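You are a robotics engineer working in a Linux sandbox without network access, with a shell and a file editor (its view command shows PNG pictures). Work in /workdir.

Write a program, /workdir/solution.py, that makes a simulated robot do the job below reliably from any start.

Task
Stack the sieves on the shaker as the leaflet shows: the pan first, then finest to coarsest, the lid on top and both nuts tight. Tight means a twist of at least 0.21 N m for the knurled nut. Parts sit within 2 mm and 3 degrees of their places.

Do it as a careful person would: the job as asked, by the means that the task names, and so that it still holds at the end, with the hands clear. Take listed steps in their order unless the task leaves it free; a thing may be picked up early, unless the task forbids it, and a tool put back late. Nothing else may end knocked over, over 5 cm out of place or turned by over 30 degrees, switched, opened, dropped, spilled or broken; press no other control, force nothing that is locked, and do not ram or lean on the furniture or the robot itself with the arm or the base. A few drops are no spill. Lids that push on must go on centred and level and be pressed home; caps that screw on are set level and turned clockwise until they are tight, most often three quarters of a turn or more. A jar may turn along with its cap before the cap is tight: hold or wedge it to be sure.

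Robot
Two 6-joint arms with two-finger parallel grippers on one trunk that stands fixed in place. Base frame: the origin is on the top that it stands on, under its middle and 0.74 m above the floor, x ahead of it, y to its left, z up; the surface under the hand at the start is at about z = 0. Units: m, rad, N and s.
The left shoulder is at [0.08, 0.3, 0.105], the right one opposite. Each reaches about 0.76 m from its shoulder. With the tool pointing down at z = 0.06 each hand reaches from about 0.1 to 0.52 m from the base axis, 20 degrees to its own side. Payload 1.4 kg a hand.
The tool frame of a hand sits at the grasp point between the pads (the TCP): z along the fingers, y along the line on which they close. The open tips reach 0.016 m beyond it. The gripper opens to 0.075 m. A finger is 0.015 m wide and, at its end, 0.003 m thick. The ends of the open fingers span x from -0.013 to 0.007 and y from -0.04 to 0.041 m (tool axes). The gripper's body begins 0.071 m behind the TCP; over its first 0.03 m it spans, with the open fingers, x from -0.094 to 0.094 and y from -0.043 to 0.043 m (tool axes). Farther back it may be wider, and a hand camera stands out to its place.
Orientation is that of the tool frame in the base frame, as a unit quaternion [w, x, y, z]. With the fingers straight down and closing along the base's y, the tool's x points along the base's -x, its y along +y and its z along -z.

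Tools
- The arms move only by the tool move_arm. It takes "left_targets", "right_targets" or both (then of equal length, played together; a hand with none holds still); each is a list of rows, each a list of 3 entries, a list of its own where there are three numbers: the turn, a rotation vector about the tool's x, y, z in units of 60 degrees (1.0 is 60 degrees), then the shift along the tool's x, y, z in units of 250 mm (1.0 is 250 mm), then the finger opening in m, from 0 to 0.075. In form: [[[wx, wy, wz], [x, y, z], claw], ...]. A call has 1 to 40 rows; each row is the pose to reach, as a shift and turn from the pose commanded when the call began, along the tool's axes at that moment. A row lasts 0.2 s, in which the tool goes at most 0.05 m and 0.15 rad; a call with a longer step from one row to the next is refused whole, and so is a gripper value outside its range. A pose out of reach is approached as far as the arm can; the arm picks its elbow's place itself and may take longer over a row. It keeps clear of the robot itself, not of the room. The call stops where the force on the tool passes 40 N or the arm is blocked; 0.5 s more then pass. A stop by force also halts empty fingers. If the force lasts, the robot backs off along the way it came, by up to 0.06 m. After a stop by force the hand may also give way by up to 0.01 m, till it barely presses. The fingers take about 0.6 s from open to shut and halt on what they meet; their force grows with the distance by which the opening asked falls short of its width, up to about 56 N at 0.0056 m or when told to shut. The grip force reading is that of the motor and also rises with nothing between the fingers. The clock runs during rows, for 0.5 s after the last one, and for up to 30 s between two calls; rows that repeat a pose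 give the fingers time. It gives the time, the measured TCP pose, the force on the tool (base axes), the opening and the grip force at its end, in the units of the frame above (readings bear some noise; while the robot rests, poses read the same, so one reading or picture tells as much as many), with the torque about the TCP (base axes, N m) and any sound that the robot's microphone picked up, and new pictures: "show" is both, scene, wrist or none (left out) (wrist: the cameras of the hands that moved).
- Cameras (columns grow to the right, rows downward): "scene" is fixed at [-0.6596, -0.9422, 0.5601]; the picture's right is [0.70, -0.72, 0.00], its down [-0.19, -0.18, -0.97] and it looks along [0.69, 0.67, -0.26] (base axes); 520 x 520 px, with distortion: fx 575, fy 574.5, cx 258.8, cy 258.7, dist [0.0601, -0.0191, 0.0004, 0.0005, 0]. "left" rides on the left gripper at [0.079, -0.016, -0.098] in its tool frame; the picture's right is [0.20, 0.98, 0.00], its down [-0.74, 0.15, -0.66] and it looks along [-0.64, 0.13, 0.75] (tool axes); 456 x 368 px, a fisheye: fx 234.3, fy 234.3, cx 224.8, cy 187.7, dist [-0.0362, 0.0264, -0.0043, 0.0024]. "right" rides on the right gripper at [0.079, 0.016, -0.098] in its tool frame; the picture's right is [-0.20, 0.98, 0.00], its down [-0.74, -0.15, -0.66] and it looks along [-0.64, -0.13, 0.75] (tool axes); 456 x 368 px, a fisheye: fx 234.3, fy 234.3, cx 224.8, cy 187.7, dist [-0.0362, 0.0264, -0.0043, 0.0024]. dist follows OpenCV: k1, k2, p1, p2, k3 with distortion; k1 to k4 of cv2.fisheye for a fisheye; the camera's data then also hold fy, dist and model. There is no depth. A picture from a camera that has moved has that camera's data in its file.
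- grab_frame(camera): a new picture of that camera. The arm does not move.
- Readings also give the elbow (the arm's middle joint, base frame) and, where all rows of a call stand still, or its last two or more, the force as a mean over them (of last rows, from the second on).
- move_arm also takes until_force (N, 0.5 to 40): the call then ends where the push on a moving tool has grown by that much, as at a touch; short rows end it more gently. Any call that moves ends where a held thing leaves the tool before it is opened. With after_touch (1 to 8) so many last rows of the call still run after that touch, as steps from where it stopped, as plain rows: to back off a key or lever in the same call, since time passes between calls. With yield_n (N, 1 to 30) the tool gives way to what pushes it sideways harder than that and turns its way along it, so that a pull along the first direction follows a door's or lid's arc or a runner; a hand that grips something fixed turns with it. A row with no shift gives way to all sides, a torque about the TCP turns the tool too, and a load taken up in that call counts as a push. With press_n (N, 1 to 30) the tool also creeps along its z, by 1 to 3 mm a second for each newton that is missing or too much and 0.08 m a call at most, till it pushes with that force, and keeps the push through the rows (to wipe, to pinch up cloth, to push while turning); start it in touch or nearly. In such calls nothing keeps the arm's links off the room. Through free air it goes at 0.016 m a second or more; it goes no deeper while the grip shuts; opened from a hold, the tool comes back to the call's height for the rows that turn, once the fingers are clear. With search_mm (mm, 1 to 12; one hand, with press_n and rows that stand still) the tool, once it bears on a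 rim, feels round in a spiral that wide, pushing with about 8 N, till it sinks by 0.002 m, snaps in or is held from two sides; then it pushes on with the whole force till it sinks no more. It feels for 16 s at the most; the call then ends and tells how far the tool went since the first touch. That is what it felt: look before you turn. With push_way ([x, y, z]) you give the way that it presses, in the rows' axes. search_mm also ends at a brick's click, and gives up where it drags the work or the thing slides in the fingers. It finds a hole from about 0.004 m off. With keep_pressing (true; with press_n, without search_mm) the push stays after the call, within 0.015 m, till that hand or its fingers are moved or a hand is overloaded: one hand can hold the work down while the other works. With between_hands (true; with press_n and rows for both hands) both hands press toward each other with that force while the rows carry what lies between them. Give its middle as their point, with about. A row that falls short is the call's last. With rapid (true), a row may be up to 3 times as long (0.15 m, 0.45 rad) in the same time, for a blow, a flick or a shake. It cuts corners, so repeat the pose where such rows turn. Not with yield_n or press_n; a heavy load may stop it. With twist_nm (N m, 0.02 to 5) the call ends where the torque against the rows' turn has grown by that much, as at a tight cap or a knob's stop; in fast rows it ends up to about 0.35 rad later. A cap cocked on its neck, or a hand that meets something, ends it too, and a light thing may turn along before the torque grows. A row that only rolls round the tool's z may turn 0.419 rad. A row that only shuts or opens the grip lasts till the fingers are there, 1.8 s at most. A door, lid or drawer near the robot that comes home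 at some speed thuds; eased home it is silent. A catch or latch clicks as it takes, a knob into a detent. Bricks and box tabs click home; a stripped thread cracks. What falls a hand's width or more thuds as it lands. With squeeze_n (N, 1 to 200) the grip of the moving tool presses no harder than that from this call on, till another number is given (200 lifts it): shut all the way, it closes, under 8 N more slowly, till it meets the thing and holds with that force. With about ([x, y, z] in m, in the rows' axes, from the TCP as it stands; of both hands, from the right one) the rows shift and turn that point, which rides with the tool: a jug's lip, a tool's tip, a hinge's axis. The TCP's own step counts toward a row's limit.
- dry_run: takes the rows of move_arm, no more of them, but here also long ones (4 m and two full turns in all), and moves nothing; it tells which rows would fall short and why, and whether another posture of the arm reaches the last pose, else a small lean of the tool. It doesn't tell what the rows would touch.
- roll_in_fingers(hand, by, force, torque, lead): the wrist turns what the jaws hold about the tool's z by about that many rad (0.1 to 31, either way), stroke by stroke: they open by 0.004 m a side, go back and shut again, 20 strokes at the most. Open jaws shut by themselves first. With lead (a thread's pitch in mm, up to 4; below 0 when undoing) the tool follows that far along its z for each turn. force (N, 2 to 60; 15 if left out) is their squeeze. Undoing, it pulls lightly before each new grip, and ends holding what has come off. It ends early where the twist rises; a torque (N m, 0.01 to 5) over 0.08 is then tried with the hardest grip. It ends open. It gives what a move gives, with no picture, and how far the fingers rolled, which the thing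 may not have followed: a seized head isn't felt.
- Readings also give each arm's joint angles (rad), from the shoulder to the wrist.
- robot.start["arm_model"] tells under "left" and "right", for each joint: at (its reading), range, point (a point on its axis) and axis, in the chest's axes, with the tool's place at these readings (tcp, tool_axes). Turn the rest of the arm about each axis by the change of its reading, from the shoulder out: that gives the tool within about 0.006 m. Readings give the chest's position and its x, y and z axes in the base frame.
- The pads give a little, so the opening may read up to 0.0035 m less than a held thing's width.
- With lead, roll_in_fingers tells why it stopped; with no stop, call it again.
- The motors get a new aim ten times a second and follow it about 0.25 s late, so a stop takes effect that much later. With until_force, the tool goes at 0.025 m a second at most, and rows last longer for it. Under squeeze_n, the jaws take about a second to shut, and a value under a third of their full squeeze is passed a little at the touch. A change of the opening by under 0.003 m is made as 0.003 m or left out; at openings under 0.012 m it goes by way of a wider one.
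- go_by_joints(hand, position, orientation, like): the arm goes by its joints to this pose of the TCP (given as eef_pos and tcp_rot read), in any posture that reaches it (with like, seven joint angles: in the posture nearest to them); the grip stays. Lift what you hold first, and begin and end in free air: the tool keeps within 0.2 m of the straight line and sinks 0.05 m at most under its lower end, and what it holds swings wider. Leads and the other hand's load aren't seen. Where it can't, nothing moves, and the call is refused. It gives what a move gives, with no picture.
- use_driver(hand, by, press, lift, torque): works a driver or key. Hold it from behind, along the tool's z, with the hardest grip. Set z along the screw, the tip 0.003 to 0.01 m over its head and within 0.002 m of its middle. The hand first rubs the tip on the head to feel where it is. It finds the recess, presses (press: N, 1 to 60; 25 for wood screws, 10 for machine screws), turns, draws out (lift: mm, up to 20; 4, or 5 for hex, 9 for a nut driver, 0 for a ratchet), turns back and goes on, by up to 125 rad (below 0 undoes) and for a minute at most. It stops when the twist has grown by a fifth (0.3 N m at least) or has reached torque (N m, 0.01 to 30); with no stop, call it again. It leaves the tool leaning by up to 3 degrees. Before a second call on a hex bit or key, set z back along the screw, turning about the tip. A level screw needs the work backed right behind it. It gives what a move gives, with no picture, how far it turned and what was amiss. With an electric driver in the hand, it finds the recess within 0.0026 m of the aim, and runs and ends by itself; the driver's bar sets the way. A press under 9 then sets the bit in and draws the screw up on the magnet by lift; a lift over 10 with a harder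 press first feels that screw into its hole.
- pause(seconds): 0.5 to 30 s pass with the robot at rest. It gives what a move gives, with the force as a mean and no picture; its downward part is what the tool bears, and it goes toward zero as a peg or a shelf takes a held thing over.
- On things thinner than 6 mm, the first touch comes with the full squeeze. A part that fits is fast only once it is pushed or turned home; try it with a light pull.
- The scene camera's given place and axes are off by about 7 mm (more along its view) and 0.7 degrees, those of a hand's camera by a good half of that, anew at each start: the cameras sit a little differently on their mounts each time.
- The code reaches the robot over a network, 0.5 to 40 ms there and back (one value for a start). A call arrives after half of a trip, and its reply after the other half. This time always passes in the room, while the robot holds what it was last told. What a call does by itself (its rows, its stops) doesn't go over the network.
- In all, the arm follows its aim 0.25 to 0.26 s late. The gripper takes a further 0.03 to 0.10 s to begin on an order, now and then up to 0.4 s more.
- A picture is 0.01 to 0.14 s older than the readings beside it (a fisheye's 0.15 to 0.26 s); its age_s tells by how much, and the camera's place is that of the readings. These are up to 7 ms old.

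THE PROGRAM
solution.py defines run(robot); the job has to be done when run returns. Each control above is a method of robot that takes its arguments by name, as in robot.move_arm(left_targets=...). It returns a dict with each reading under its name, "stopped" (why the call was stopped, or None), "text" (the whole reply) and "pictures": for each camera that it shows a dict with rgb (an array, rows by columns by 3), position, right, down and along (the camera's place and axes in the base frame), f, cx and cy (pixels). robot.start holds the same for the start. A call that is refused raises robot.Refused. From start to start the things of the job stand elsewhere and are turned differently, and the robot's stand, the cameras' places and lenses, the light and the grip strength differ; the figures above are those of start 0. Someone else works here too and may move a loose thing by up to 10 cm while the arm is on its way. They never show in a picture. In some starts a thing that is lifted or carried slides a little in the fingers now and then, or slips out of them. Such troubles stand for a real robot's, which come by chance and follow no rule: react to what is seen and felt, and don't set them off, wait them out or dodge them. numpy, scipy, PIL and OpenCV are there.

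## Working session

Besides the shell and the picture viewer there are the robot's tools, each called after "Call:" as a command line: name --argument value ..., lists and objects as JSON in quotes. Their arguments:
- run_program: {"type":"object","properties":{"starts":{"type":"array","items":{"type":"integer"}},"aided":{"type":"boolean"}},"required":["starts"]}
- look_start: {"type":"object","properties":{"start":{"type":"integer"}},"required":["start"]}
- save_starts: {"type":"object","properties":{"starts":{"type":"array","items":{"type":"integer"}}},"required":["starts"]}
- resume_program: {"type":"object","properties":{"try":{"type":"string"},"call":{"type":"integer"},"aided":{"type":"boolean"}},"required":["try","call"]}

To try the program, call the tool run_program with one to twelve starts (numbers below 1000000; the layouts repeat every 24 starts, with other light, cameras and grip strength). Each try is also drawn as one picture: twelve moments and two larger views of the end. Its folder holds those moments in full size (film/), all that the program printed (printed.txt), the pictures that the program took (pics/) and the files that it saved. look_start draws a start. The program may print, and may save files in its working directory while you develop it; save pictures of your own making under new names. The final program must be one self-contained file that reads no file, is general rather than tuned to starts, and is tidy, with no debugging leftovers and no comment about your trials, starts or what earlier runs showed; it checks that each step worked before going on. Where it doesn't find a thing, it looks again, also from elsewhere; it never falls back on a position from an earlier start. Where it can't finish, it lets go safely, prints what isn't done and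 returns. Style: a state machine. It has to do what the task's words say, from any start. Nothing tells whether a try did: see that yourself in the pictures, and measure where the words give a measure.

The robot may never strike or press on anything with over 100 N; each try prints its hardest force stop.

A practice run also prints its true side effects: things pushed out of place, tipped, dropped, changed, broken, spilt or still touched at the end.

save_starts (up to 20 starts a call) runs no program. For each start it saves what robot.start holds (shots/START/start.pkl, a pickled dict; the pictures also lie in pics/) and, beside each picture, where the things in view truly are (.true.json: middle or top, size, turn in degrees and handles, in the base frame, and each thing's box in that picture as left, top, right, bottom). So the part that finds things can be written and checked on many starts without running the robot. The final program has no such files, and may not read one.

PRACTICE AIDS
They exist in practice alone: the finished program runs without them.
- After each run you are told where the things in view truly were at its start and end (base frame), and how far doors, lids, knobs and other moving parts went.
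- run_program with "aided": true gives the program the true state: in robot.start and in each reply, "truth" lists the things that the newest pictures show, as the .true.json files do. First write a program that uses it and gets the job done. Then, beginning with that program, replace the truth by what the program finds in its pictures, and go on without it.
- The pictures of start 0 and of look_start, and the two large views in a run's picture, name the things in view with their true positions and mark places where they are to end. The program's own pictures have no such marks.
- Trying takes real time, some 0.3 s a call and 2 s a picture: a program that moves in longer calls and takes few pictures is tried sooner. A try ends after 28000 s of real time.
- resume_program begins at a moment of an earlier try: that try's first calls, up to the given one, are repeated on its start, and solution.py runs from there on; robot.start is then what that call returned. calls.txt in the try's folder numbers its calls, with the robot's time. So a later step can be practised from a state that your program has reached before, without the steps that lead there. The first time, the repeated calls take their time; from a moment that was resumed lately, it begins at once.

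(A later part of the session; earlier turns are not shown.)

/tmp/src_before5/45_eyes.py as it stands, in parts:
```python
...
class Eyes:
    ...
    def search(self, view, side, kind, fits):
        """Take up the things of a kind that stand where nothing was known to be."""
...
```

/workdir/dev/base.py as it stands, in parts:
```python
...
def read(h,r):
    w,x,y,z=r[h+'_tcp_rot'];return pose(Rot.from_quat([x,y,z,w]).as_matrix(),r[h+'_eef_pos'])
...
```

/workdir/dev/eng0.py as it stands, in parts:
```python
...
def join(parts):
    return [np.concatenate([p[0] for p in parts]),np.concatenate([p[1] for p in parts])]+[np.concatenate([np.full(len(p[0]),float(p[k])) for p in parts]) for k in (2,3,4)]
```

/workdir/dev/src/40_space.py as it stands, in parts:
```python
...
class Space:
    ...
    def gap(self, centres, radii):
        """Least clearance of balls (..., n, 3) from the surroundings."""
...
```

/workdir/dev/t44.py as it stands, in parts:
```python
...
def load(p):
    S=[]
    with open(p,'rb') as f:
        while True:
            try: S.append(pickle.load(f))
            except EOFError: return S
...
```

Call:
resume_program --try "021_start0" --call 671 --aided true

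```text
start 0: the program ran to its end; ended at 1783 s after 126 calls; force stops 0; side effects: none; picture: runs/023_start0/film.png
truly, at the start (base frame, m): sieve pan middle [0.405, -0.407, 0.017], turned 177.0 degrees; blue sieve middle [0.236, 0.183, 0.017], turned -61.0 degrees; green sieve middle [0.299, -0.246, 0.017], turned -84.0 degrees; yellow sieve middle [0.392, 0.381, 0.017], turned -91.0 degrees; red sieve middle [0.248, 0.393, 0.017], turned -2.0 degrees; black sieve middle [0.432, 0.231, 0.017], turned -131.0 degrees; clamp lid middle [0.486, -0.186, 0.019], turned 100.0 degrees; knurled nut middle [0.3, -0.147, 0.008], turned -75.0 degrees; knurled nut middle [0.25, 0.032, 0.008], turned -48.0 degrees; leaflet middle [0.67, 0.312, 0.133], turned -90.0 degrees
truly, at the end (base frame, m): sieve pan middle [0.368, 0.01, 0.064], turned -159.0 degrees; blue sieve middle [0.369, 0.01, 0.09], turned -139.0 degrees; green sieve middle [0.369, 0.01, 0.116], turned 14.0 degrees; yellow sieve middle [0.369, 0.01, 0.142], turned -180.0 degrees; red sieve middle [0.369, 0.009, 0.168], turned -159.0 degrees; black sieve middle [0.368, 0.01, 0.194], turned 133.0 degrees; clamp lid middle [0.368, 0.01, 0.224], turned 90.0 degrees; knurled nut middle [0.368, -0.06, 0.234], turned -130.0 degrees
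The sieves are stacked, and the lid is clamped.
```

```bash
cd /workdir; cut -c1-330 runs/023_start0/notes.txt; cat view/t34.txt
```

```text
1528.4 resumed 1528.5 1528.4 [array([0., 0., 0., 0., 0., 0.]), array([0., 0., 0., 0., 0., 0.])]
1528.4 > next_nut #671
1528.4 > reach_nut #671 first nut right tilt 0.70 h 1.22->0.00 ease 0.55 0 None
1533.3 look0 l    | true [ 0.368 -0.06   0.234] yaw -130.0 tilt 0
1538.8 look1 r lid:0.79/0 fir:0.77/3 yel:0.83/0 gre:0.75/0 red:0.82/0 blu:0.76/1 sec:0.58/0 bla:0.83/1 sha:0.82/1   | true [ 0.368 -0.06   0.234] yaw -130.0 tilt 0
1548.6 > turn_nut #677
1550.0 grip gap 0.0267 gf 56.4 h 69.8 lag -0.2 [-0.1 -0.4 -2.9] [-0.04, -0.35, -0.12] [-0.1, 0.3, 0.6] None (0.234, -130.0) ([0.368, 0.01, 0.224], 0)
1551.2 STOPPED stopped in row 4 (right hand): the torque grew by the amount asked; the commanded pose is now the measured one
1551.2 tw 0.1 gap 0.0264 gf 55.6 h 67.3 lag 67.3 [ 4.1 -6.1 -2.7] [-0.05, 0.05, -0.16] [-1.3, 1.1, 0.2] stopped in row 4 (right hand): the torque grew by the amount asked; the commanded pose is now the measured one (0.234, -130.0) ([0.368, 0.01, 0.224], 0)
1551.2 t: 1551.2 | left_eef_pos: [0.1697, 0.4155, 0.1495] | left_tcp_rot: [0.001, -0.367, 0.93, 0.003] | left_wrist_force: [-0.1, 0.4, 0.0] | left_ft_torque: [-0.02, -0.02, -0.01] | left_finger_gap: 0.0446 | left_grasp_force: 0.0 | left_joint angles: [-0.794, -0.26, 0.0, 1.953, 1.447, 1.576, -0.042] | left_elbow: [0.0262,
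1552.1 open gap 0.0455 gf 0.0 h 68.8 lag 68.8 [ 3.6 -5.3 -2.2] [-0.01, 0.0, -0.04] [-1.5, -0.8, -0.8] None (0.234, -130.0) ([0.368, 0.01, 0.224], 0)
1558.6 grip gap 0.0264 gf 56.0 h 70.0 lag 0.0 [ 0.2  0.4 -1. ] [-0.03, 0.27, 0.01] [1.0, 0.2, 1.3] None (0.234, -130.0) ([0.368, 0.01, 0.224], 0)
1560.0 STOPPED stopped in row 5 (right hand): the torque grew by the amount asked; the commanded pose is now the measured one
1560.0 tw 0.15 gap 0.0264 gf 55.1 h 65.3 lag 65.3 [ 5.  -4.6 -1.1] [-0.05, 0.2, -0.15] [0.2, 0.0, -0.8] stopped in row 5 (right hand): the torque grew by the amount asked; the commanded pose is now the measured one (0.234, -130.0) ([0.368, 0.01, 0.224], 0)
1560.0 t: 1560.0 | left_eef_pos: [0.1696, 0.4155, 0.1495] | left_tcp_rot: [0.0, -0.367, 0.93, 0.004] | left_wrist_force: [0.5, 0.1, 0.3] | left_ft_torque: [0.0, -0.01, -0.01] | left_finger_gap: 0.0446 | left_grasp_force: 0.0 | left_joint angles: [-0.794, -0.26, 0.0, 1.953, 1.447, 1.576, -0.042] | left_elbow: [0.0262, 0.26
1561.0 open gap 0.0455 gf 0.0 h 66.9 lag 66.9 [ 4.  -2.7 -0.5] [-0.04, -0.06, -0.05] [-1.5, 0.4, -0.4] None (0.234, -130.0) ([0.368, 0.01, 0.224], 0)
1566.7 grip gap 0.0264 gf 56.2 h 70.1 lag 0.1 [ 0.8  0.4 -0.5] [0.05, 0.14, -0.03] [1.4, 0.9, 0.5] None (0.234, -130.0) ([0.368, 0.01, 0.224], 0)
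1568.2 STOPPED stopped in row 4 (right hand): the torque grew by the amount asked; the commanded pose is now the measured one
1568.2 tw 0.2 gap 0.0264 gf 56.1 h 66.3 lag 66.3 [ 4.4 -3.7 -0.6] [-0.01, 0.06, -0.05] [-0.1, -0.4, -0.1] stopped in row 4 (right hand): the torque grew by the amount asked; the commanded pose is now the measured one (0.234, -130.0) ([0.368, 0.01, 0.224], 0)
1568.2 t: 1568.2 | left_eef_pos: [0.1696, 0.4155, 0.1495] | left_tcp_rot: [0.001, -0.367, 0.93, 0.003] | left_wrist_force: [0.3, -0.2, -0.9] | left_ft_torque: [-0.03, -0.01, -0.01] | left_finger_gap: 0.0446 | left_grasp_force: 0.2 | left_joint angles: [-0.794, -0.26, 0.0, 1.953, 1.447, 1.576, -0.042] | left_elbow: [0.0262
1569.1 open gap 0.0452 gf 0.0 h 66.7 lag 66.7 [ 4.5 -3.6 -0.5] [0.02, -0.04, 0.02] [-0.1, 0.2, -1.5] None (0.234, -130.0) ([0.368, 0.01, 0.224], 0)
1574.8 grip gap 0.0267 gf 56.0 h 70.1 lag 0.1 [ 0.5  0.  -1.1] [0.06, 0.18, -0.04] [2.0, -0.4, -0.8] None (0.234, -130.0) ([0.368, 0.01, 0.224], 0)
1576.4 STOPPED stopped in row 6 (right hand): the torque grew by the amount asked; the commanded pose is now the measured one
1576.4 tw 0.25 gap 0.0264 gf 56.6 h 64.0 lag 64.0 [ 4.1 -4.8 -1.3] [0.0, -0.02, -0.22] [-0.4, 1.1, 0.7] stopped in row 6 (right hand): the torque grew by the amount asked; the commanded pose is now the measured one (0.234, -130.0) ([0.368, 0.01, 0.224], 0)
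1576.4 t: 1576.4 | left_eef_pos: [0.1695, 0.4155, 0.1495] | left_tcp_rot: [0.001, -0.367, 0.93, 0.003] | left_wrist_force: [0.6, 0.8, -0.1] | left_ft_torque: [0.02, -0.03, 0.02] | left_finger_gap: 0.0446 | left_grasp_force: 0.1 | left_joint angles: [-0.794, -0.26, 0.0, 1.953, 1.447, 1.576, -0.042] | left_elbow: [0.0262, 0
1577.4 open gap 0.0455 gf 0.0 h 65.5 lag 65.5 [ 3.3 -3.5 -0.2] [-0.02, -0.06, 0.01] [-0.7, -0.9, -0.8] None (0.234, -130.0) ([0.368, 0.01, 0.224], 0)
1583.1 grip gap 0.0264 gf 56.2 h 70.1 lag 0.1 [ 0.1  0.3 -0.1] [0.02, 0.09, -0.01] [1.2, 0.9, -0.4] None (0.234, -130.0) ([0.368, 0.01, 0.224], 0)
1584.3 STOPPED stopped in row 4 (right hand): the torque grew by the amount asked; the commanded pose is now the measured one
1584.3 tw 0.3 gap 0.0264 gf 55.9 h 68.1 lag 68.1 [ 5.  -4.7 -0.3] [0.03, 0.21, -0.02] [0.0, -0.9, 0.7] stopped in row 4 (right hand): the torque grew by the amount asked; the commanded pose is now the measured one (0.234, -130.0) ([0.368, 0.01, 0.224], 0)
1584.3 t: 1584.3 | left_eef_pos: [0.1695, 0.4155, 0.1495] | left_tcp_rot: [0.001, -0.367, 0.93, 0.003] | left_wrist_force: [-0.1, 0.6, 0.3] | left_ft_torque: [0.0, 0.01, -0.03] | left_finger_gap: 0.0446 | left_grasp_force: 0.0 | left_joint angles: [-0.794, -0.26, 0.0, 1.953, 1.447, 1.576, -0.042] | left_elbow: [0.0262, 0.
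1585.2 open gap 0.0455 gf 0.1 h 68.9 lag 68.9 [ 4.9 -4.6 -0.3] [-0.03, -0.02, -0.02] [-1.6, -0.6, -0.9] None (0.234, -130.0) ([0.368, 0.01, 0.224], 0)
1591.0 grip gap 0.0267 gf 56.0 h 70.1 lag 0.1 [ 0.6 -0.1 -0.3] [-0.01, -0.18, -0.05] [0.2, 0.3, -0.3] None (0.234, -130.0) ([0.368, 0.01, 0.224], 0)
1592.5 STOPPED stopped in row 4 (right hand): the torque grew by the amount asked; the commanded pose is now the measured one
1592.5 tw 0.35 gap 0.0264 gf 56.0 h 65.8 lag 65.8 [ 3.5 -6.2 -0.3] [0.0, 0.2, -0.03] [-0.2, -0.4, -0.1] stopped in row 4 (right hand): the torque grew by the amount asked; the commanded pose is now the measured one (0.234, -130.0) ([0.368, 0.01, 0.224], 0)
1592.5 t: 1592.5 | left_eef_pos: [0.1695, 0.4155, 0.1495] | left_tcp_rot: [0.001, -0.367, 0.93, 0.003] | left_wrist_force: [-0.6, 0.8, -0.1] | left_ft_torque: [0.01, -0.04, 0.03] | left_finger_gap: 0.0446 | left_grasp_force: 0.1 | left_joint angles: [-0.794, -0.26, 0.0, 1.953, 1.447, 1.576, -0.042] | left_elbow: [0.0262, 
1593.4 open gap 0.0452 gf 0.1 h 66.4 lag 66.4 [ 3.4 -5.7 -0. ] [-0.01, -0.01, -0.06] [-0.1, 1.0, -0.1] None (0.234, -130.0) ([0.368, 0.01, 0.224], 0)
1599.1 grip gap 0.0267 gf 56.2 h 70.2 lag 0.2 [ 0.6  0.1 -1.9] [-0.02, 0.34, 0.06] [1.5, 0.6, -0.7] None (0.234, -130.0) ([0.368, 0.01, 0.224], 0)
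1601.0 STOPPED stopped in row 6 (right hand): the torque grew by the amount asked; the commanded pose is now the measured one
1601.0 tw 0.4 gap 0.0264 gf 56.1 h 62.4 lag 62.4 [ 3.7 -4.5 -2.1] [0.17, 0.13, 0.02] [-0.8, -1.5, 0.4] stopped in row 6 (right hand): the torque grew by the amount asked; the commanded pose is now the measured one (0.234, -130.0) ([0.368, 0.01, 0.224], 0)
1601.0 t: 1601.0 | left_eef_pos: [0.1695, 0.4155, 0.1495] | left_tcp_rot: [0.001, -0.367, 0.93, 0.003] | left_wrist_force: [0.6, -0.4, -0.4] | left_ft_torque: [0.01, 0.01, 0.0] | left_finger_gap: 0.0446 | left_grasp_force: 0.0 | left_joint angles: [-0.796, -0.262, 0.0, 1.953, 1.447, 1.576, -0.042] | left_elbow: [0.0262, 0
1601.9 open gap 0.0455 gf 0.0 h 62.7 lag 62.7 [ 3.9 -4.7 -2.1] [0.0, 0.0, 0.0] [-0.6, 1.1, -0.3] None (0.234, -130.0) ([0.368, 0.01, 0.224], 0)
1607.9 grip gap 0.0264 gf 56.1 h 70.3 lag 0.3 [1.1 0.8 0.1] [-0.02, -0.02, 0.01] [0.3, 1.2, -0.5] None (0.234, -130.0) ([0.368, 0.01, 0.224], 0)
1610.4 STOPPED stopped in row 6 (right hand): the torque grew by the amount asked; the commanded pose is now the measured one
1610.4 tw 0.5 gap 0.0264 gf 55.6 h 62.0 lag 62.0 [ 4.8 -2.9 -0.1] [0.1, 0.2, 0.06] [0.9, 0.3, 0.6] stopped in row 6 (right hand): the torque grew by the amount asked; the commanded pose is now the measured one (0.234, -130.0) ([0.368, 0.01, 0.224], 0)
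1610.4 t: 1610.4 | left_eef_pos: [0.1695, 0.4155, 0.1495] | left_tcp_rot: [0.001, -0.367, 0.93, 0.003] | left_wrist_force: [-0.5, 0.0, 0.9] | left_ft_torque: [0.02, -0.03, -0.02] | left_finger_gap: 0.0446 | left_grasp_force: 0.0 | left_joint angles: [-0.796, -0.262, 0.0, 1.953, 1.447, 1.576, -0.042] | left_elbow: [0.0262,
1611.3 open gap 0.0455 gf 0.0 h 62.2 lag 62.2 [ 4.7 -2.   0.1] [0.0, 0.02, -0.01] [0.2, -0.9, -0.5] None (0.234, -130.0) ([0.368, 0.01, 0.224], 0)
1618.3 look2 r lid:0.78/0 fir:0.76/2 yel:0.82/0 red:0.83/0 gre:0.70/1 sec:0.61/0 blu:0.66/1 bla:0.91/0 sha:0.84/1   | true [ 0.368 -0.06   0.234] yaw -130.0 tilt 0
1618.3 > next_nut #727
1618.3 > reach_nut #727 second nut left tilt 0.70 h 0.00->-1.22 ease 0.52 0 None
1623.8 look3 r    | true [ 0.368 -0.06   0.234] yaw -130.0 tilt 0
1629.2 look4 l lid:0.76/2 sec:0.72/1 fir:0.58/5 red:0.77/1 sha:0.89/2 bla:0.80/0   | true [0.368 0.08  0.234] yaw -86.0 tilt 0
1638.8 > turn_nut #733
1639.8 grip gap 0.0271 gf 56.0 h 0.2 lag 0.2 [-0.9  1.1 -1.3] [0.29, 0.01, 0.04] [0.3, -0.8, -0.8] None (0.234, -86.0) ([0.368, 0.01, 0.224], 0)
1642.1 step 0 0 gap 0.0264 gf 56.1 h -9.5 lag 2.2 [-0.8  0.7 -1.5] [-0.02, -0.04, 0.46] [0.4, -1.6, 0.8] None (0.234, -86.0) ([0.368, 0.01, 0.224], 0)
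1644.7 step 0 3 gap 0.0267 gf 56.3 h -20.6 lag 2.7 [ 1.   1.1 -1.4] [-0.06, 0.06, 0.5] [0.8, -2.6, 1.1] None (0.234, -86.0) ([0.368, 0.01, 0.224], 0)
1647.2 step 0 6 gap 0.0267 gf 55.8 h -32.9 lag 2.1 [ 1.7 -0.  -1.6] [-0.04, 0.05, 0.36] [1.9, -2.4, 1.8] None (0.234, -86.0) ([0.368, 0.01, 0.224], 0)
1649.7 step 0 9 gap 0.0264 gf 56.5 h -43.8 lag 2.9 [ 3.  -1.5 -1.9] [0.1, -0.17, 0.69] [-2.0, -2.5, 0.1] None (0.234, -86.0) ([0.368, 0.01, 0.224], 0)
1652.2 step 0 12 gap 0.0267 gf 56.2 h -56.2 lag 2.1 [ 2.1 -0.4 -1.7] [0.03, 0.02, 0.4] [-2.0, -0.4, 0.0] None (0.234, -86.0) ([0.368, 0.01, 0.224], 0)
1654.8 step 0 15 gap 0.0264 gf 56.3 h -68.3 lag 1.7 [ 1.4 -0.7 -1. ] [0.02, 0.0, 0.36] [-1.5, -0.7, 0.0] None (0.234, -86.0) ([0.368, 0.01, 0.224], 0)
1655.7 open gap 0.0455 gf 0.1 h -69.8 lag 0.2 [ 0.6 -0.1 -0.2] [-0.03, -0.04, 0.02] [-1.1, 0.1, -1.8] None (0.234, -86.0) ([0.368, 0.01, 0.224], 0)
1662.7 grip gap 0.0267 gf 56.7 h 0.2 lag 0.2 [ 0.3 -0.  -2.3] [0.17, 0.03, 0.02] [0.4, -0.5, 0.1] None (0.234, -86.0) ([0.368, 0.01, 0.224], 0)
1665.0 step 1 0 gap 0.0264 gf 56.0 h -9.8 lag 1.9 [ 1.6  1.1 -1.3] [-0.01, -0.03, 0.42] [0.8, -1.9, 1.2] None (0.234, -86.0) ([0.368, 0.01, 0.224], 0)
1667.4 step 1 3 gap 0.0267 gf 56.3 h -20.3 lag 3.1 [ 2.7  0.1 -2.4] [0.11, 0.03, 0.62] [0.5, -2.9, 1.0] None (0.234, -86.0) ([0.368, 0.01, 0.224], 0)
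1669.9 step 1 6 gap 0.0267 gf 56.1 h -33.0 lag 2.0 [ 1.9  0.  -1.9] [-0.02, 0.0, 0.42] [0.3, -2.1, 1.4] None (0.234, -86.0) ([0.368, 0.01, 0.224], 0)
1672.3 step 1 9 gap 0.0264 gf 56.2 h -43.8 lag 2.9 [ 3.1 -1.3 -1.6] [0.04, -0.06, 0.67] [-1.9, -1.5, -0.9] None (0.234, -86.0) ([0.368, 0.01, 0.224], 0)
1674.8 step 1 12 gap 0.0267 gf 56.3 h -56.3 lag 2.0 [ 1.7  0.  -2.1] [-0.01, 0.02, 0.4] [-0.8, -0.7, -1.3] None (0.234, -86.0) ([0.368, 0.01, 0.224], 0)
1677.1 step 1 15 gap 0.0264 gf 56.0 h -68.4 lag 1.6 [ 1.8 -0.9 -2. ] [-0.02, 0.0, 0.44] [-1.3, -0.6, -0.1] None (0.234, -86.0) ([0.368, 0.01, 0.224], 0)
1678.0 open gap 0.0452 gf 0.0 h -69.9 lag 0.1 [ 1.1 -1.1 -1.3] [-0.01, -0.04, 0.04] [-2.0, -0.3, -1.6] None (0.234, -86.0) ([0.368, 0.01, 0.224], 0)
1685.5 grip gap 0.0267 gf 55.8 h 0.2 lag 0.2 [ 0.6  0.3 -1.2] [0.24, 0.08, 0.1] [1.7, -0.8, 1.2] None (0.234, -86.0) ([0.368, 0.01, 0.224], 0)
1687.9 step 2 0 gap 0.0264 gf 53.2 h -9.1 lag 2.5 [ 3.   1.  -1.1] [-0.07, -0.03, 0.44] [1.5, -2.2, 1.0] None (0.234, -86.0) ([0.368, 0.01, 0.224], 0)
1690.4 step 2 3 gap 0.0267 gf 55.1 h -20.0 lag 3.3 [ 4.2 -0.2 -1.8] [-0.01, 0.08, 0.61] [0.4, -2.4, 0.6] None (0.234, -86.0) ([0.368, 0.01, 0.224], 0)
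1693.0 step 2 6 gap 0.0267 gf 55.2 h -33.6 lag 1.4 [ 1.7  0.2 -1.2] [-0.01, 0.04, 0.34] [1.0, -1.5, 1.4] None (0.234, -86.0) ([0.368, 0.01, 0.224], 0)
1695.3 step 2 9 gap 0.0264 gf 53.4 h -43.9 lag 2.8 [ 3.  -1.8 -1.4] [0.1, 0.1, 0.65] [-0.6, -3.0, 0.2] None (0.234, -86.0) ([0.368, 0.01, 0.224], 0)
1697.8 step 2 12 gap 0.0267 gf 56.2 h -56.4 lag 1.9 [ 2.  -1.  -1.4] [0.0, 0.04, 0.41] [-1.4, -1.0, 0.3] None (0.234, -86.0) ([0.368, 0.01, 0.224], 0)
1700.2 step 2 15 gap 0.0264 gf 53.4 h -68.4 lag 1.6 [ 1.3 -1.  -1.8] [0.06, -0.05, 0.41] [-2.9, -1.6, 0.5] None (0.234, -86.0) ([0.368, 0.01, 0.224], 0)
1701.1 open gap 0.0455 gf 0.0 h -70.1 lag -0.1 [ 1.  -1.3 -1.2] [0.0, -0.03, 0.02] [-0.5, 0.2, -2.1] None (0.234, -86.0) ([0.368, 0.01, 0.224], 0)
1708.1 grip gap 0.0267 gf 55.9 h 0.2 lag 0.2 [ 0.5 -0.2 -1.1] [-0.25, -0.01, -0.11] [1.4, 1.2, 1.2] None (0.234, -86.0) ([0.368, 0.01, 0.224], 0)
1710.4 step 3 0 gap 0.0264 gf 56.1 h -9.6 lag 2.1 [ 2.2  0.4 -0.7] [-0.06, 0.0, 0.42] [1.8, -1.6, 1.1] None (0.234, -86.0) ([0.368, 0.01, 0.224], 0)
1712.8 step 3 3 gap 0.0267 gf 55.6 h -20.4 lag 3.0 [ 3.3 -0.6 -0.7] [0.07, 0.04, 0.59] [0.9, -3.1, 1.2] None (0.234, -86.0) ([0.368, 0.01, 0.224], 0)
1715.3 step 3 6 gap 0.0267 gf 55.7 h -32.8 lag 2.2 [ 2.2  0.3 -0.7] [-0.06, 0.05, 0.34] [1.7, -1.5, 1.7] None (0.234, -86.0) ([0.368, 0.01, 0.224], 0)
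1717.8 step 3 9 gap 0.0264 gf 55.9 h -43.7 lag 3.0 [ 2.9 -1.4 -1.3] [0.03, -0.05, 0.7] [-1.9, -2.3, 0.0] None (0.234, -86.0) ([0.368, 0.01, 0.224], 0)
1720.4 step 3 12 gap 0.0267 gf 55.6 h -56.4 lag 1.9 [ 2.4 -0.7 -1.3] [0.03, 0.02, 0.43] [-2.0, -0.3, 0.2] None (0.234, -86.0) ([0.368, 0.01, 0.224], 0)
1722.7 step 3 15 gap 0.0264 gf 55.4 h -68.4 lag 1.6 [ 1.6 -0.9 -1.1] [0.05, -0.01, 0.35] [-2.6, -1.0, 0.6] None (0.234, -86.0) ([0.368, 0.01, 0.224], 0)
1723.6 open gap 0.0455 gf 0.0 h -69.9 lag 0.1 [ 1.2 -1.2 -1.1] [-0.01, -0.05, 0.04] [-1.1, 0.5, -1.3] None (0.234, -86.0) ([0.368, 0.01, 0.224], 0)
1730.6 grip gap 0.0267 gf 55.9 h 0.3 lag 0.3 [ 1.1  0.7 -2.3] [0.14, 0.02, 0.05] [0.6, 0.6, -0.3] None (0.234, -86.0) ([0.368, 0.01, 0.224], 0)
1733.0 step 4 0 gap 0.0264 gf 56.2 h -9.4 lag 2.2 [ 2.   0.9 -2.2] [-0.08, -0.03, 0.39] [1.4, -1.8, 1.2] None (0.234, -86.0) ([0.368, 0.01, 0.224], 0)
1735.5 step 4 3 gap 0.0267 gf 56.0 h -20.2 lag 3.2 [ 3.4  0.2 -1.7] [0.06, 0.01, 0.61] [0.6, -2.7, 1.2] None (0.234, -86.0) ([0.368, 0.01, 0.224], 0)
1738.0 step 4 6 gap 0.0267 gf 55.7 h -33.1 lag 1.9 [ 1.6  0.4 -1.8] [-0.06, -0.04, 0.39] [0.3, -1.1, 1.0] None (0.234, -86.0) ([0.368, 0.01, 0.224], 0)
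1740.4 step 4 9 gap 0.0264 gf 56.7 h -43.4 lag 3.2 [ 0.8  0.3 -2.5] [0.07, -0.05, 0.68] [-2.0, -1.1, 0.8] None (0.234, -86.0) ([0.368, 0.01, 0.224], 0)
1742.9 step 4 12 gap 0.0267 gf 55.9 h -56.3 lag 2.1 [ 1.5  0.5 -2.1] [0.03, -0.01, 0.46] [-1.7, -0.6, -0.2] None (0.234, -86.0) ([0.368, 0.01, 0.224], 0)
1745.4 step 4 15 gap 0.0264 gf 56.0 h -68.4 lag 1.6 [ 1.5 -0.8 -2. ] [-0.02, 0.04, 0.4] [-2.0, -1.3, 0.2] None (0.234, -86.0) ([0.368, 0.01, 0.224], 0)
1746.4 open gap 0.0455 gf 0.1 h -70.1 lag -0.1 [ 1.3 -1.1 -1.6] [-0.03, -0.05, 0.04] [-1.8, 0.8, -2.6] None (0.234, -86.0) ([0.368, 0.01, 0.224], 0)
1753.9 grip gap 0.0267 gf 55.6 h 0.2 lag 0.2 [ 0.8  0.2 -1. ] [0.03, 0.04, 0.03] [1.5, -1.6, 1.5] None (0.234, -86.0) ([0.368, 0.01, 0.224], 0)
1756.2 step 5 0 gap 0.0264 gf 56.3 h -9.3 lag 2.4 [ 2.8  0.8 -1.2] [-0.05, -0.02, 0.4] [1.5, -2.1, 0.7] None (0.234, -86.0) ([0.368, 0.01, 0.224], 0)
1758.8 step 5 3 gap 0.0267 gf 56.2 h -20.4 lag 3.0 [ 4.  -0.5 -2.1] [0.0, 0.02, 0.55] [0.5, -2.9, 1.4] None (0.234, -86.0) ([0.368, 0.01, 0.224], 0)
1761.3 step 5 6 gap 0.0267 gf 56.2 h -33.0 lag 2.0 [ 1.8  0.  -1.6] [-0.06, 0.04, 0.33] [1.5, -1.3, 0.6] None (0.234, -86.0) ([0.368, 0.01, 0.224], 0)
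1763.6 step 5 9 gap 0.0264 gf 56.0 h -43.6 lag 3.1 [ 3.3 -1.4 -1.4] [0.03, -0.06, 0.65] [-2.0, -2.0, 0.0] None (0.234, -86.0) ([0.368, 0.01, 0.224], 0)
1766.2 step 5 12 gap 0.0267 gf 56.5 h -56.5 lag 1.9 [ 2.2 -0.6 -2. ] [0.01, -0.05, 0.43] [-2.0, -0.7, -0.5] None (0.234, -86.0) ([0.368, 0.01, 0.224], 0)
1768.5 step 5 15 gap 0.0264 gf 56.5 h -68.4 lag 1.6 [ 1.9 -0.8 -1.6] [-0.01, -0.04, 0.39] [-1.8, -1.0, -0.9] None (0.234, -86.0) ([0.368, 0.01, 0.224], 0)
1769.4 open gap 0.0455 gf 0.1 h -69.9 lag 0.1 [ 1.7 -1.   0. ] [-0.02, -0.05, 0.02] [-2.2, 0.2, -2.3] None (0.234, -86.0) ([0.368, 0.01, 0.224], 0)
1777.4 look5 l lid:0.75/2 sec:0.65/0 fir:0.64/3 sha:0.87/2   | true [0.368 0.08  0.234] yaw -86.0 tilt 0
1777.4 > next_nut #795
1777.4 > finish #795
1782.8 look6 l    | true [ 0.368 -0.06   0.234] yaw -130.0 tilt 0
0: pan:R0.6/1.0 blu:L0.6/0.8 gre:R0.6/0.8 yel:L0.6/0.8 red:L0.6/0.8 bla:L0.6/0.8 lid:R0.8/1.0 fir:R0.7/0.7 sec:L0.7/0.7 2s
1: pan:R0.6/1.0 blu:R0.8/0.8 gre:R0.6/0.8 yel:L0.6/0.8 red:L0.6/0.8 bla:L0.6/0.8 lid:R0.7/1.0>[ 0.42 -0.16] lid:L0.8/1.0 fir:L0.7/0.7 sec:L0.7/0.7 2s
2: pan:R0.6/1.0 blu:L0.8/0.8 gre:L0.6/0.8 yel:L0.6/0.8 red:L0.6/0.8 bla:L0.6/0.8 lid:L0.8/1.0 fir:L0.7/0.7 sec:L0.7/0.7 2s
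3: pan:L0.6/0.9 blu:L0.8/0.8 gre:L0.6/0.8 yel:L0.6/0.8 red:L0.6/0.8 bla:L0.6/0.8 lid:R0.7/1.0>[ 0.42 -0.04] lid:L0.8/1.0 fir:L0.7/0.7 sec:L0.7/0.7 2s
4: pan:L0.6/0.9 blu:L0.6/0.8 gre:L0.8/0.8 yel:L0.6/0.8 red:L0.6/0.8 bla:L0.6/0.8 lid:L0.8/1.0 fir:L-0.2/0.4>[0.22 0.16] fir:L0.7/0.7 sec:L0.7/0.7 5s
5: pan:R0.6/1.0 blu:L0.6/0.8 gre:L0.6/0.8 yel:R0.8/0.8>[0.22 0.12] yel:R0.6/0.8 red:L0.6/0.8 bla:L0.6/0.8 lid:R0.8/1.0 fir:L0.7/0.7 sec:R0.7/0.7 11s
6: pan:R0.6/1.0 blu:L0.8/0.8 gre:R0.6/0.8 yel:R0.8/0.7 red:R0.6/0.8 bla:R0.6/0.8 lid:R0.8/1.0 fir:R0.7/0.7 sec:R0.7/0.7 2s
7: pan:R0.6/1.0 blu:L0.6/0.8 gre:R0.6/0.8 yel:L0.6/0.8 red:L0.6/0.8 bla:L0.6/0.8 lid:R0.7/1.0>[ 0.42 -0.12] lid:L0.7/1.0 fir:L0.7/0.7 sec:L0.7/0.7 3s
8: pan:R0.6/0.9 blu:L0.6/0.8 gre:L0.6/0.8 yel:L0.6/0.8 red:L0.6/0.8 bla:L0.6/0.8 lid:R0.8/0.8 fir:R0.7/0.7 sec:L0.7/0.7 3s
9: pan:R0.6/1.0 blu:R0.6/0.8 gre:L0.6/0.8 yel:L0.6/0.8 red:L0.6/0.8 bla:L0.6/0.8 lid:R0.8/1.0 fir:L0.7/0.7 3s
10: pan:R0.6/1.0 blu:L0.6/0.8 gre:R0.6/0.8 yel:L0.6/0.8 red:L0.6/0.8 bla:L0.6/0.8 lid:R0.8/1.0 fir:R0.7/0.7 sec:L0.7/0.7 2s
11: pan:R0.6/1.0 blu:L0.6/0.8 gre:L0.6/0.8 yel:L0.6/0.8 red:L0.6/0.8 bla:L0.6/0.8 lid:R0.7/1.0>[ 0.42 -0.12] lid:L0.7/1.0 fir:R0.6/0.7>[0.18 0.04] fir:L0.7/0.7 sec:L0.7/0.7 7s
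12: pan:R0.8/0.9 blu:L0.6/0.8 gre:L0.6/0.8 yel:L0.6/0.8 red:L0.6/0.8 bla:L0.6/0.8 lid:L0.8/1.0 fir:L0.7/0.7 sec:R0.6/0.7>[0.26 0.12] sec:L0.7/0.7 7s
13: pan:R0.6/1.0 blu:L0.6/0.8 gre:L0.6/0.8 yel:L0.6/0.8 red:L0.6/0.8 bla:L0.6/0.8 lid:R0.7/1.0>[ 0.42 -0.16] lid:L0.8/1.0 fir:R0.7/0.7>[0.22 0.16] fir:L0.7/0.7 sec:L0.7/0.7 7s
14: pan:R0.6/1.0 blu:L0.6/0.8 gre:L0.6/0.8 yel:L0.6/0.8 red:L0.6/0.8 bla:L0.6/0.8 lid:R0.8/1.0 fir:R0.7/0.7 sec:L0.7/0.7 2s
15: pan:L0.8/1.0 blu:L0.6/0.8 gre:L0.6/0.8 yel:L0.6/0.8 red:L0.6/0.8 bla:L0.6/0.8 lid:L0.8/1.0 fir:L0.7/0.7 2s
16: pan:R0.6/1.0 blu:R0.6/0.8 gre:L0.6/0.8 yel:L0.6/0.8 red:L0.8/0.8 bla:L0.8/0.8 lid:R0.7/1.0 fir:R0.7/0.7 sec:R0.7/0.7 2s
17: pan:L0.6/0.9 blu:L0.6/0.8 gre:L0.8/0.8 yel:L0.6/0.8 red:L0.6/0.8 bla:L0.6/0.8 lid:L0.8/1.0 fir:L0.6/0.6 sec:L0.7/0.7 2s
18: pan:R0.6/1.0 blu:R0.6/0.8 gre:R0.6/0.8 yel:L0.6/0.8 red:L0.6/0.8 bla:L0.6/0.8 lid:R0.8/1.0 fir:L0.7/0.7 sec:R0.7/0.7 2s
19: pan:R0.6/1.0 blu:R0.6/0.8 gre:R0.6/0.8 yel:L0.6/0.8 red:L0.6/0.8 bla:L0.6/0.8 lid:R0.8/0.8 fir:R0.7/0.7 sec:L0.7/0.6 2s
20: pan:R0.6/1.0 blu:L0.8/0.7 gre:L0.6/0.8 yel:L0.6/0.8 red:L0.6/0.8 bla:L0.6/0.8 lid:R0.7/1.0>[ 0.42 -0.12] lid:L0.7/1.0 fir:L0.7/0.7 sec:L0.7/0.7 3s
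21: pan:R0.6/1.0 blu:L0.6/0.8 gre:R0.6/0.8 yel:L0.6/0.8 red:R0.6/0.8 bla:L0.8/0.8 lid:R0.8/1.0 fir:L0.6/0.7>[0.38 0.08] fir:R0.7/0.7 sec:R0.7/0.7 8s
22: pan:R0.6/1.0 blu:L0.6/0.8 gre:L0.6/0.8 yel:L0.6/0.8 red:L0.6/0.8 bla:L0.6/0.8 lid:L0.8/0.7 fir:L0.7/0.7 sec:R0.6/0.7>[ 0.38 -0.08] sec:L0.7/0.7 5s
23: pan:R0.6/1.0 blu:R0.6/0.8 gre:L0.6/0.8 yel:L0.6/0.8 red:L0.6/0.8 bla:L0.6/0.8 lid:R0.8/1.0 fir:R0.7/0.7 sec:L0.7/0.7 2s
```

```bash
cd /workdir; cat > dev/t47.py <<'E'
import re,sys
for s in (0,1,12,16,21):
    L=open(f'/workdir/runs/021_start{s}/notes.txt').read().split('\n');last=None;tot=0;out=[];on=False
    for l in L:
        if '> reach_nut' in l:
            if out: print('   ',' '.join(out[:3]),'...',' '.join(out[-14:]))
            print(s,l[:90]);out=[];last=None;tot=0;on=True
        if on and 'look' in l and last is None and 'true' in l:
            pass
        m=re.search(r'^ *[\d.]+ (\d+) (\d+) gap.*turned ([\d.]+).*\] \[[-\d.]+, [-\d.]+, ([-\d.]+)\] \[.*\(([\d.]+), ([-\d.]+)\) \(\[.*, ([\d.]+)\], (\d+)',l)
        if m:
            y=float(m[6]);d=float(m[3]) if last is None else (last-y+180)%360-180;tot+=d;last=y
            out.append(f'[s{m[2]} {tot:.0f} T{m[4]} z{m[5][2:]} t{m[8]}]')
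    print('   ',' '.join(out[:3]),'...',' '.join(out[-14:]))
E
python dev/t47.py; tail -3 runs/021_start1/printed.txt; python - <<'E'
import pickle
f=open('/workdir/runs/023_start0/replies.pkl','rb')
R=[]
while True:
    try: R.append(pickle.load(f))
    except EOFError: break
print(R[60]['text']);print(R[60].keys());print(R[60]['truth'])
print({l.split(':')[0] for r in R for l in r['text'].split('\n')})
E
```

```text
0  716.0 > reach_nut #322 first nut right tilt 0.70 h 1.13->0.09 ease 0.61 0 None
    [s10 59 T0.05 z242 t0] [s10 118 T0.08 z242 t0] [s10 178 T0.05 z241 t0] ... [s10 1557 T0.05 z237 t0] [s10 1617 T0.04 z236 t0] [s10 1677 T0.06 z236 t0] [s10 1738 T0.06 z236 t0] [s10 1798 T0.06 z236 t0] [s10 1858 T0.05 z235 t0] [s10 1918 T0.04 z235 t0] [s10 1978 T0.05 z235 t0] [s10 2038 T0.08 z235 t0] [s10 2098 T0.09 z235 t0] [s10 2157 T0.09 z234 t0] [s15 2216 T0.17 z234 t1] [s20 2251 T0.16 z234 t1] [s25 2279 T0.22 z234 t1]
0 1111.3 > reach_nut #490 second nut left tilt 0.70 h -0.09->-1.13 ease 0.59 0 None
    [s10 60 T0.04 z242 t1] [s10 120 T0.07 z242 t1] [s10 180 T0.04 z241 t1] ... [s10 1732 T0.08 z236 t1] [s10 1790 T0.09 z236 t1] [s10 1848 T0.11 z236 t1] [s10 1904 T0.07 z235 t0] [s10 1962 T0.13 z235 t0] [s10 2008 T0.15 z235 t0] [s10 2020 T0.08 z235 t0] [s10 2038 T0.16 z235 t0] [s10 2064 T0.13 z235 t0] [s15 2080 T0.15 z235 t0] [s20 2098 T0.28 z235 t0] [s25 2126 T0.28 z235 t0] [s30 2150 T0.25 z235 t0] [s40 2166 T0.24 z234 t0]
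1  687.3 > reach_nut #305 first nut left tilt 0.70 h 0.26->-0.96 ease 0.52 0 None
    [s10 69 T0.05 z242 t0] [s10 136 T0.06 z241 t0] [s10 204 T0.09 z241 t0] ... [s10 1564 T0.06 z236 t0] [s10 1634 T0.06 z236 t0] [s10 1696 T0.01 z236 t0] [s10 1764 T0.05 z236 t0] [s10 1833 T0.03 z236 t0] [s10 1903 T0.03 z235 t0] [s10 1966 T0.05 z235 t0] [s10 2034 T0.09 z235 t0] [s10 2102 T0.06 z235 t0] [s10 2172 T0.14 z234 t0] [s10 2234 T0.09 z234 t1] [s15 2295 T0.07 z234 t3] [s20 2354 T0.19 z234 t3] [s25 2406 T0.23 z234 t4]
1 1064.1 > reach_nut #459 second nut left tilt 0.70 h -0.17->-1.22 ease 0.62 0 None
    [s10 60 T0.01 z245 t4] [s10 120 T0.05 z244 t4] [s10 179 T0.03 z244 t4] ... [s10 1850 T0.05 z245 t5] [s10 1911 T0.05 z245 t5] [s10 1970 T0.03 z245 t5] [s10 2030 T0.04 z245 t5] [s10 2086 T0.2 z242 t3] [s10 2086 T0.15 z242 t3] [s10 2086 T0.15 z242 t3] [s10 2086 T0.12 z242 t3] [s10 2086 T0.17 z242 t3] [s10 2086 T0.14 z242 t3] [s10 2086 T0.14 z242 t3] [s10 2086 T0.13 z242 t3] [s10 2086 T0.16 z242 t3] [s10 2086 T0.12 z242 t3]
12  647.2 > reach_nut #292 first nut left tilt 0.70 h 0.44->-0.61 ease 0.64 0 None
    [s10 60 T0.05 z242 t0] [s10 121 T0.05 z241 t0] [s10 180 T0.05 z241 t0] ... [s10 1546 T0.05 z237 t0] [s10 1606 T0.06 z236 t0] [s10 1666 T0.04 z236 t0] [s10 1726 T0.08 z236 t0] [s10 1786 T0.06 z236 t0] [s10 1846 T0.08 z235 t0] [s10 1906 T0.06 z235 t0] [s10 1966 T0.07 z235 t0] [s10 2026 T0.07 z235 t0] [s10 2086 T0.05 z235 t0] [s10 2145 T0.06 z234 t0] [s15 2204 T0.09 z234 t1] [s20 2263 T0.19 z234 t2] [s25 2297 T0.33 z234 t2]
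12 1026.7 > reach_nut #458 second nut left tilt 0.70 h 0.17->-1.05 ease 0.52 0 None
    [s10 69 T0.02 z242 t2] [s10 137 T0.06 z241 t2] [s10 206 T0.08 z241 t2] ... [s10 1689 T0.1 z236 t1] [s10 1756 T0.13 z236 t1] [s10 1824 T0.1 z236 t1] [s10 1891 T0.1 z235 t1] [s10 1960 T0.14 z235 t0] [s10 2019 T0.25 z235 t0] [s10 2026 T0.13 z235 t0] [s10 2033 T0.11 z235 t0] [s10 2035 T0.14 z235 t0] [s15 2042 T0.19 z235 t0] [s20 2082 T0.3 z235 t0] [s25 2117 T0.25 z235 t0] [s30 2147 T0.31 z234 t0] [s40 2160 T0.38 z234 t0]
16  636.8 > reach_nut #282 first nut right tilt 0.70 h 1.22->0.17 ease 0.53 0 None
    [s10 59 T0.07 z242 t0] [s10 119 T0.07 z241 t0] [s10 179 T0.03 z241 t0] ... [s10 1559 T0.08 z236 t0] [s10 1620 T0.03 z236 t0] [s10 1681 T0.03 z236 t0] [s10 1741 T0.09 z236 t0] [s10 1802 T0.04 z236 t0] [s10 1863 T0.07 z235 t0] [s10 1924 T0.11 z235 t0] [s10 1986 T0.06 z235 t0] [s10 2046 T0.05 z235 t0] [s10 2107 T0.08 z235 t0] [s10 2167 T0.07 z234 t0] [s15 2226 T0.09 z234 t1] [s20 2285 T0.14 z234 t2] [s25 2343 T0.27 z234 t3]
16 1015.1 > reach_nut #448 second nut right tilt 0.70 h 1.05->-0.17 ease 0.55 0 None
    [s10 69 T0.06 z242 t3] [s10 136 T0.07 z241 t3] [s10 205 T0.04 z241 t3] ... [s10 743 T0.11 z239 t2] [s10 743 T0.16 z239 t2] [s10 788 T0.16 z239 t2] [s10 788 T0.13 z239 t2] [s10 788 T0.1 z239 t2] [s10 788 T0.18 z239 t2] [s10 788 T0.18 z239 t2] [s10 788 T0.1 z239 t2] [s10 788 T0.11 z239 t2] [s10 788 T0.11 z239 t2] [s10 788 T0.16 z239 t2] [s10 818 T0.08 z239 t2] [s10 849 T0.13 z239 t2] [s10 878 T0.13 z239 t2]
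21  660.2 > reach_nut #295 first nut left tilt 0.70 h -0.35->-1.22 ease 0.53 0 None
    [s10 49 T0.09 z242 t0] [s10 97 T0.09 z242 t0] [s10 145 T0.05 z241 t0] ... [s10 1525 T0.09 z237 t0] [s10 1574 T0.05 z236 t0] [s10 1623 T0.07 z236 t0] [s10 1672 T0.08 z236 t0] [s10 1722 T0.08 z236 t0] [s10 1770 T0.04 z236 t0] [s10 1820 T0.1 z236 t0] [s10 1869 T0.01 z235 t0] [s10 1917 T0.06 z235 t0] [s10 1967 T0.04 z235 t0] [s10 2016 T0.06 z235 t0] [s10 2064 T0.06 z235 t0] [s10 2114 T0.08 z235 t0] [s15 2162 T0.12 z234 t0]
21 1085.0 > reach_nut #485 second nut right tilt 0.70 h 0.96->-0.09 ease 0.56 0 None
    [s10 60 T0.07 z242 t0] [s10 118 T0.06 z241 t0] [s10 178 T0.04 z241 t0] ... [s10 1678 T0.06 z236 t0] [s10 1738 T0.04 z236 t0] [s10 1798 T0.03 z236 t0] [s10 1858 T0.04 z235 t0] [s10 1918 T0.06 z235 t0] [s10 1978 T0.07 z235 t0] [s10 2036 T0.03 z235 t0] [s10 2098 T0.09 z235 t0] [s10 2156 T0.18 z234 t0] [s15 2178 T0.23 z234 t0] [s20 2194 T0.15 z234 t0] [s25 2202 T0.2 z234 t0] [s30 2212 T0.38 z234 t0] [s40 2222 T0.16 z234 t0]
The second nut is in its place.
The first nut is in its place.
The sieves are stacked, and the lid is clamped.
t: 1647.2
left_eef_pos: [0.3696, 0.0881, 0.2347]
left_tcp_rot: [0.31, 0.286, 0.903, -0.082]
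left_wrist_force: [1.9, -2.4, 1.8]
left_mean force: [1.22, -1.53, 1.79]
left_ft_torque: [-0.04, 0.05, 0.36]
left_finger_gap: 0.0267
left_grasp_force: 55.8
left_joint angles: [0.614, 0.023, 0.0, 1.452, 1.014, 1.6, -0.009]
left_elbow: [0.081, 0.285, 0.3689]
right_eef_pos: [0.1744, -0.417, 0.1471]
right_tcp_rot: [0.014, 0.408, 0.913, -0.01]
right_wrist_force: [0.5, -0.1, 0.7]
right_mean force: [0.29, 0.41, 0.38]
right_ft_torque: [0.02, 0.02, -0.03]
right_finger_gap: 0.0455
right_grasp_force: 0.0
right_joint angles: [-0.799, -0.272, 0.0, 1.967, 1.414, 1.58, 0.04]
right_elbow: [0.0249, -0.264, 0.3591]
left joints allow a turn about the tool's z of: [2.094, -2.094]
chest position: [-0.0001, 0.0001, 0.105]
chest axes: [[1.0, 0.0, 0.0], [0.0, 1.0, 0.0], [0.0, 0.0, 1.0]]
dict_keys(['stopped', 'text', 't', 'left_eef_pos', 'left_tcp_rot', 'left_wrist_force', 'left_mean force', 'left_ft_torque', 'left_finger_gap', 'left_grasp_force', 'left_joint angles', 'left_elbow', 'right_eef_pos', 'right_tcp_rot', 'right_wrist_force', 'right_mean force', 'right_ft_torque', 'right_finger_gap', 'right_grasp_force', 'right_joint angles', 'right_elbow', "left joints allow a turn about the tool's z of", 'chest position', 'chest axes', 'truth', 'side', 'tag', 'command', 'tool', 'call'])
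[{'name': 'sieve pan', 'centre': [0.368, 0.01, 0.064], 'size': [0.104, 0.104, 0.034], 'yaw': -159.0, 'tilt': 0, 'foot_top_z': [0.047, 0.081]}, {'name': 'blue sieve', 'centre': [0.369, 0.01, 0.09], 'size': [0.104, 0.104, 0.034], 'yaw': -139.0, 'tilt': 0, 'foot_top_z': [0.073, 0.107]}, {'name': 'green sieve', 'centre': [0.369, 0.01, 0.116], 'size': [0.104, 0.104, 0.034], 'yaw': 14.0, 'tilt': 0, 'foot_top_z': [0.099, 0.133]}, {'name': 'yellow sieve', 'centre': [0.369, 0.01, 0.142], 'size': [0.104, 0.104, 0.034], 'yaw': -180.0, 'tilt': 0, 'foot_top_z': [0.125, 0.159]}, {'name': 'red sieve', 'centre': [0.369, 0.009, 0.168], 'size': [0.104, 0.104, 0.034], 'yaw': -159.0, 'tilt': 0, 'foot_top_z': [0.151, 0.185]}, {'name': 'black sieve', 'centre': [0.368, 0.01, 0.194], 'size': [0.104, 0.104, 0.034], 'yaw': 133.0, 'tilt': 0, 'foot_top_z': [0.177, 0.211]}, {'name': 'clamp lid', 'centre': [0.368, 0.01, 0.224], 'size': [0.164, 0.108, 0.038], 'yaw': 90.0, 'tilt': 0, 'foot_top_z': [0.205, 0.243]}, {'name': 'knurled nut', 'centre': [0.368, 0.08, 0.234], 'size': [0.028, 0.028, 0.015], 'yaw': -86.0, 'tilt': 0, 'foot_top_z': [0.227, 0.242]}, {'name': 'knurled nut', 'centre': [0.368, -0.06, 0.234], 'size': [0.028, 0.028, 0.015], 'yaw': -130.0, 'tilt': 0, 'foot_top_z': [0.227, 0.242]}, {'name': 'leaflet', 'centre': [0.67, 0.312, 0.133], 'size': [0.42, 0.193, 0.265], 'yaw': -90.0, 'tilt': 0, 'foot_top_z': [0.0, 0.265]}]
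{'right_elbow', 'stopped in row 4 (right hand)', 'left_ft_torque', 'left_grasp_force', 'chest position', "left joints allow a turn about the tool's z of", 'right_mean force', 'left_mean force', 'stopped in row 6 (right hand)', 'right_finger_gap', 'right_wrist_force', 't', 'right_grasp_force', 'right_tcp_rot', 'stopped in row 5 (right hand)', 'left_tcp_rot', 'left_eef_pos', 'left_finger_gap', 'left_elbow', 'chest axes', 'left_joint angles', 'left_wrist_force', 'right_ft_torque', 'right_joint angles', "right joints allow a turn about the tool's z of", 'right_eef_pos'}
```

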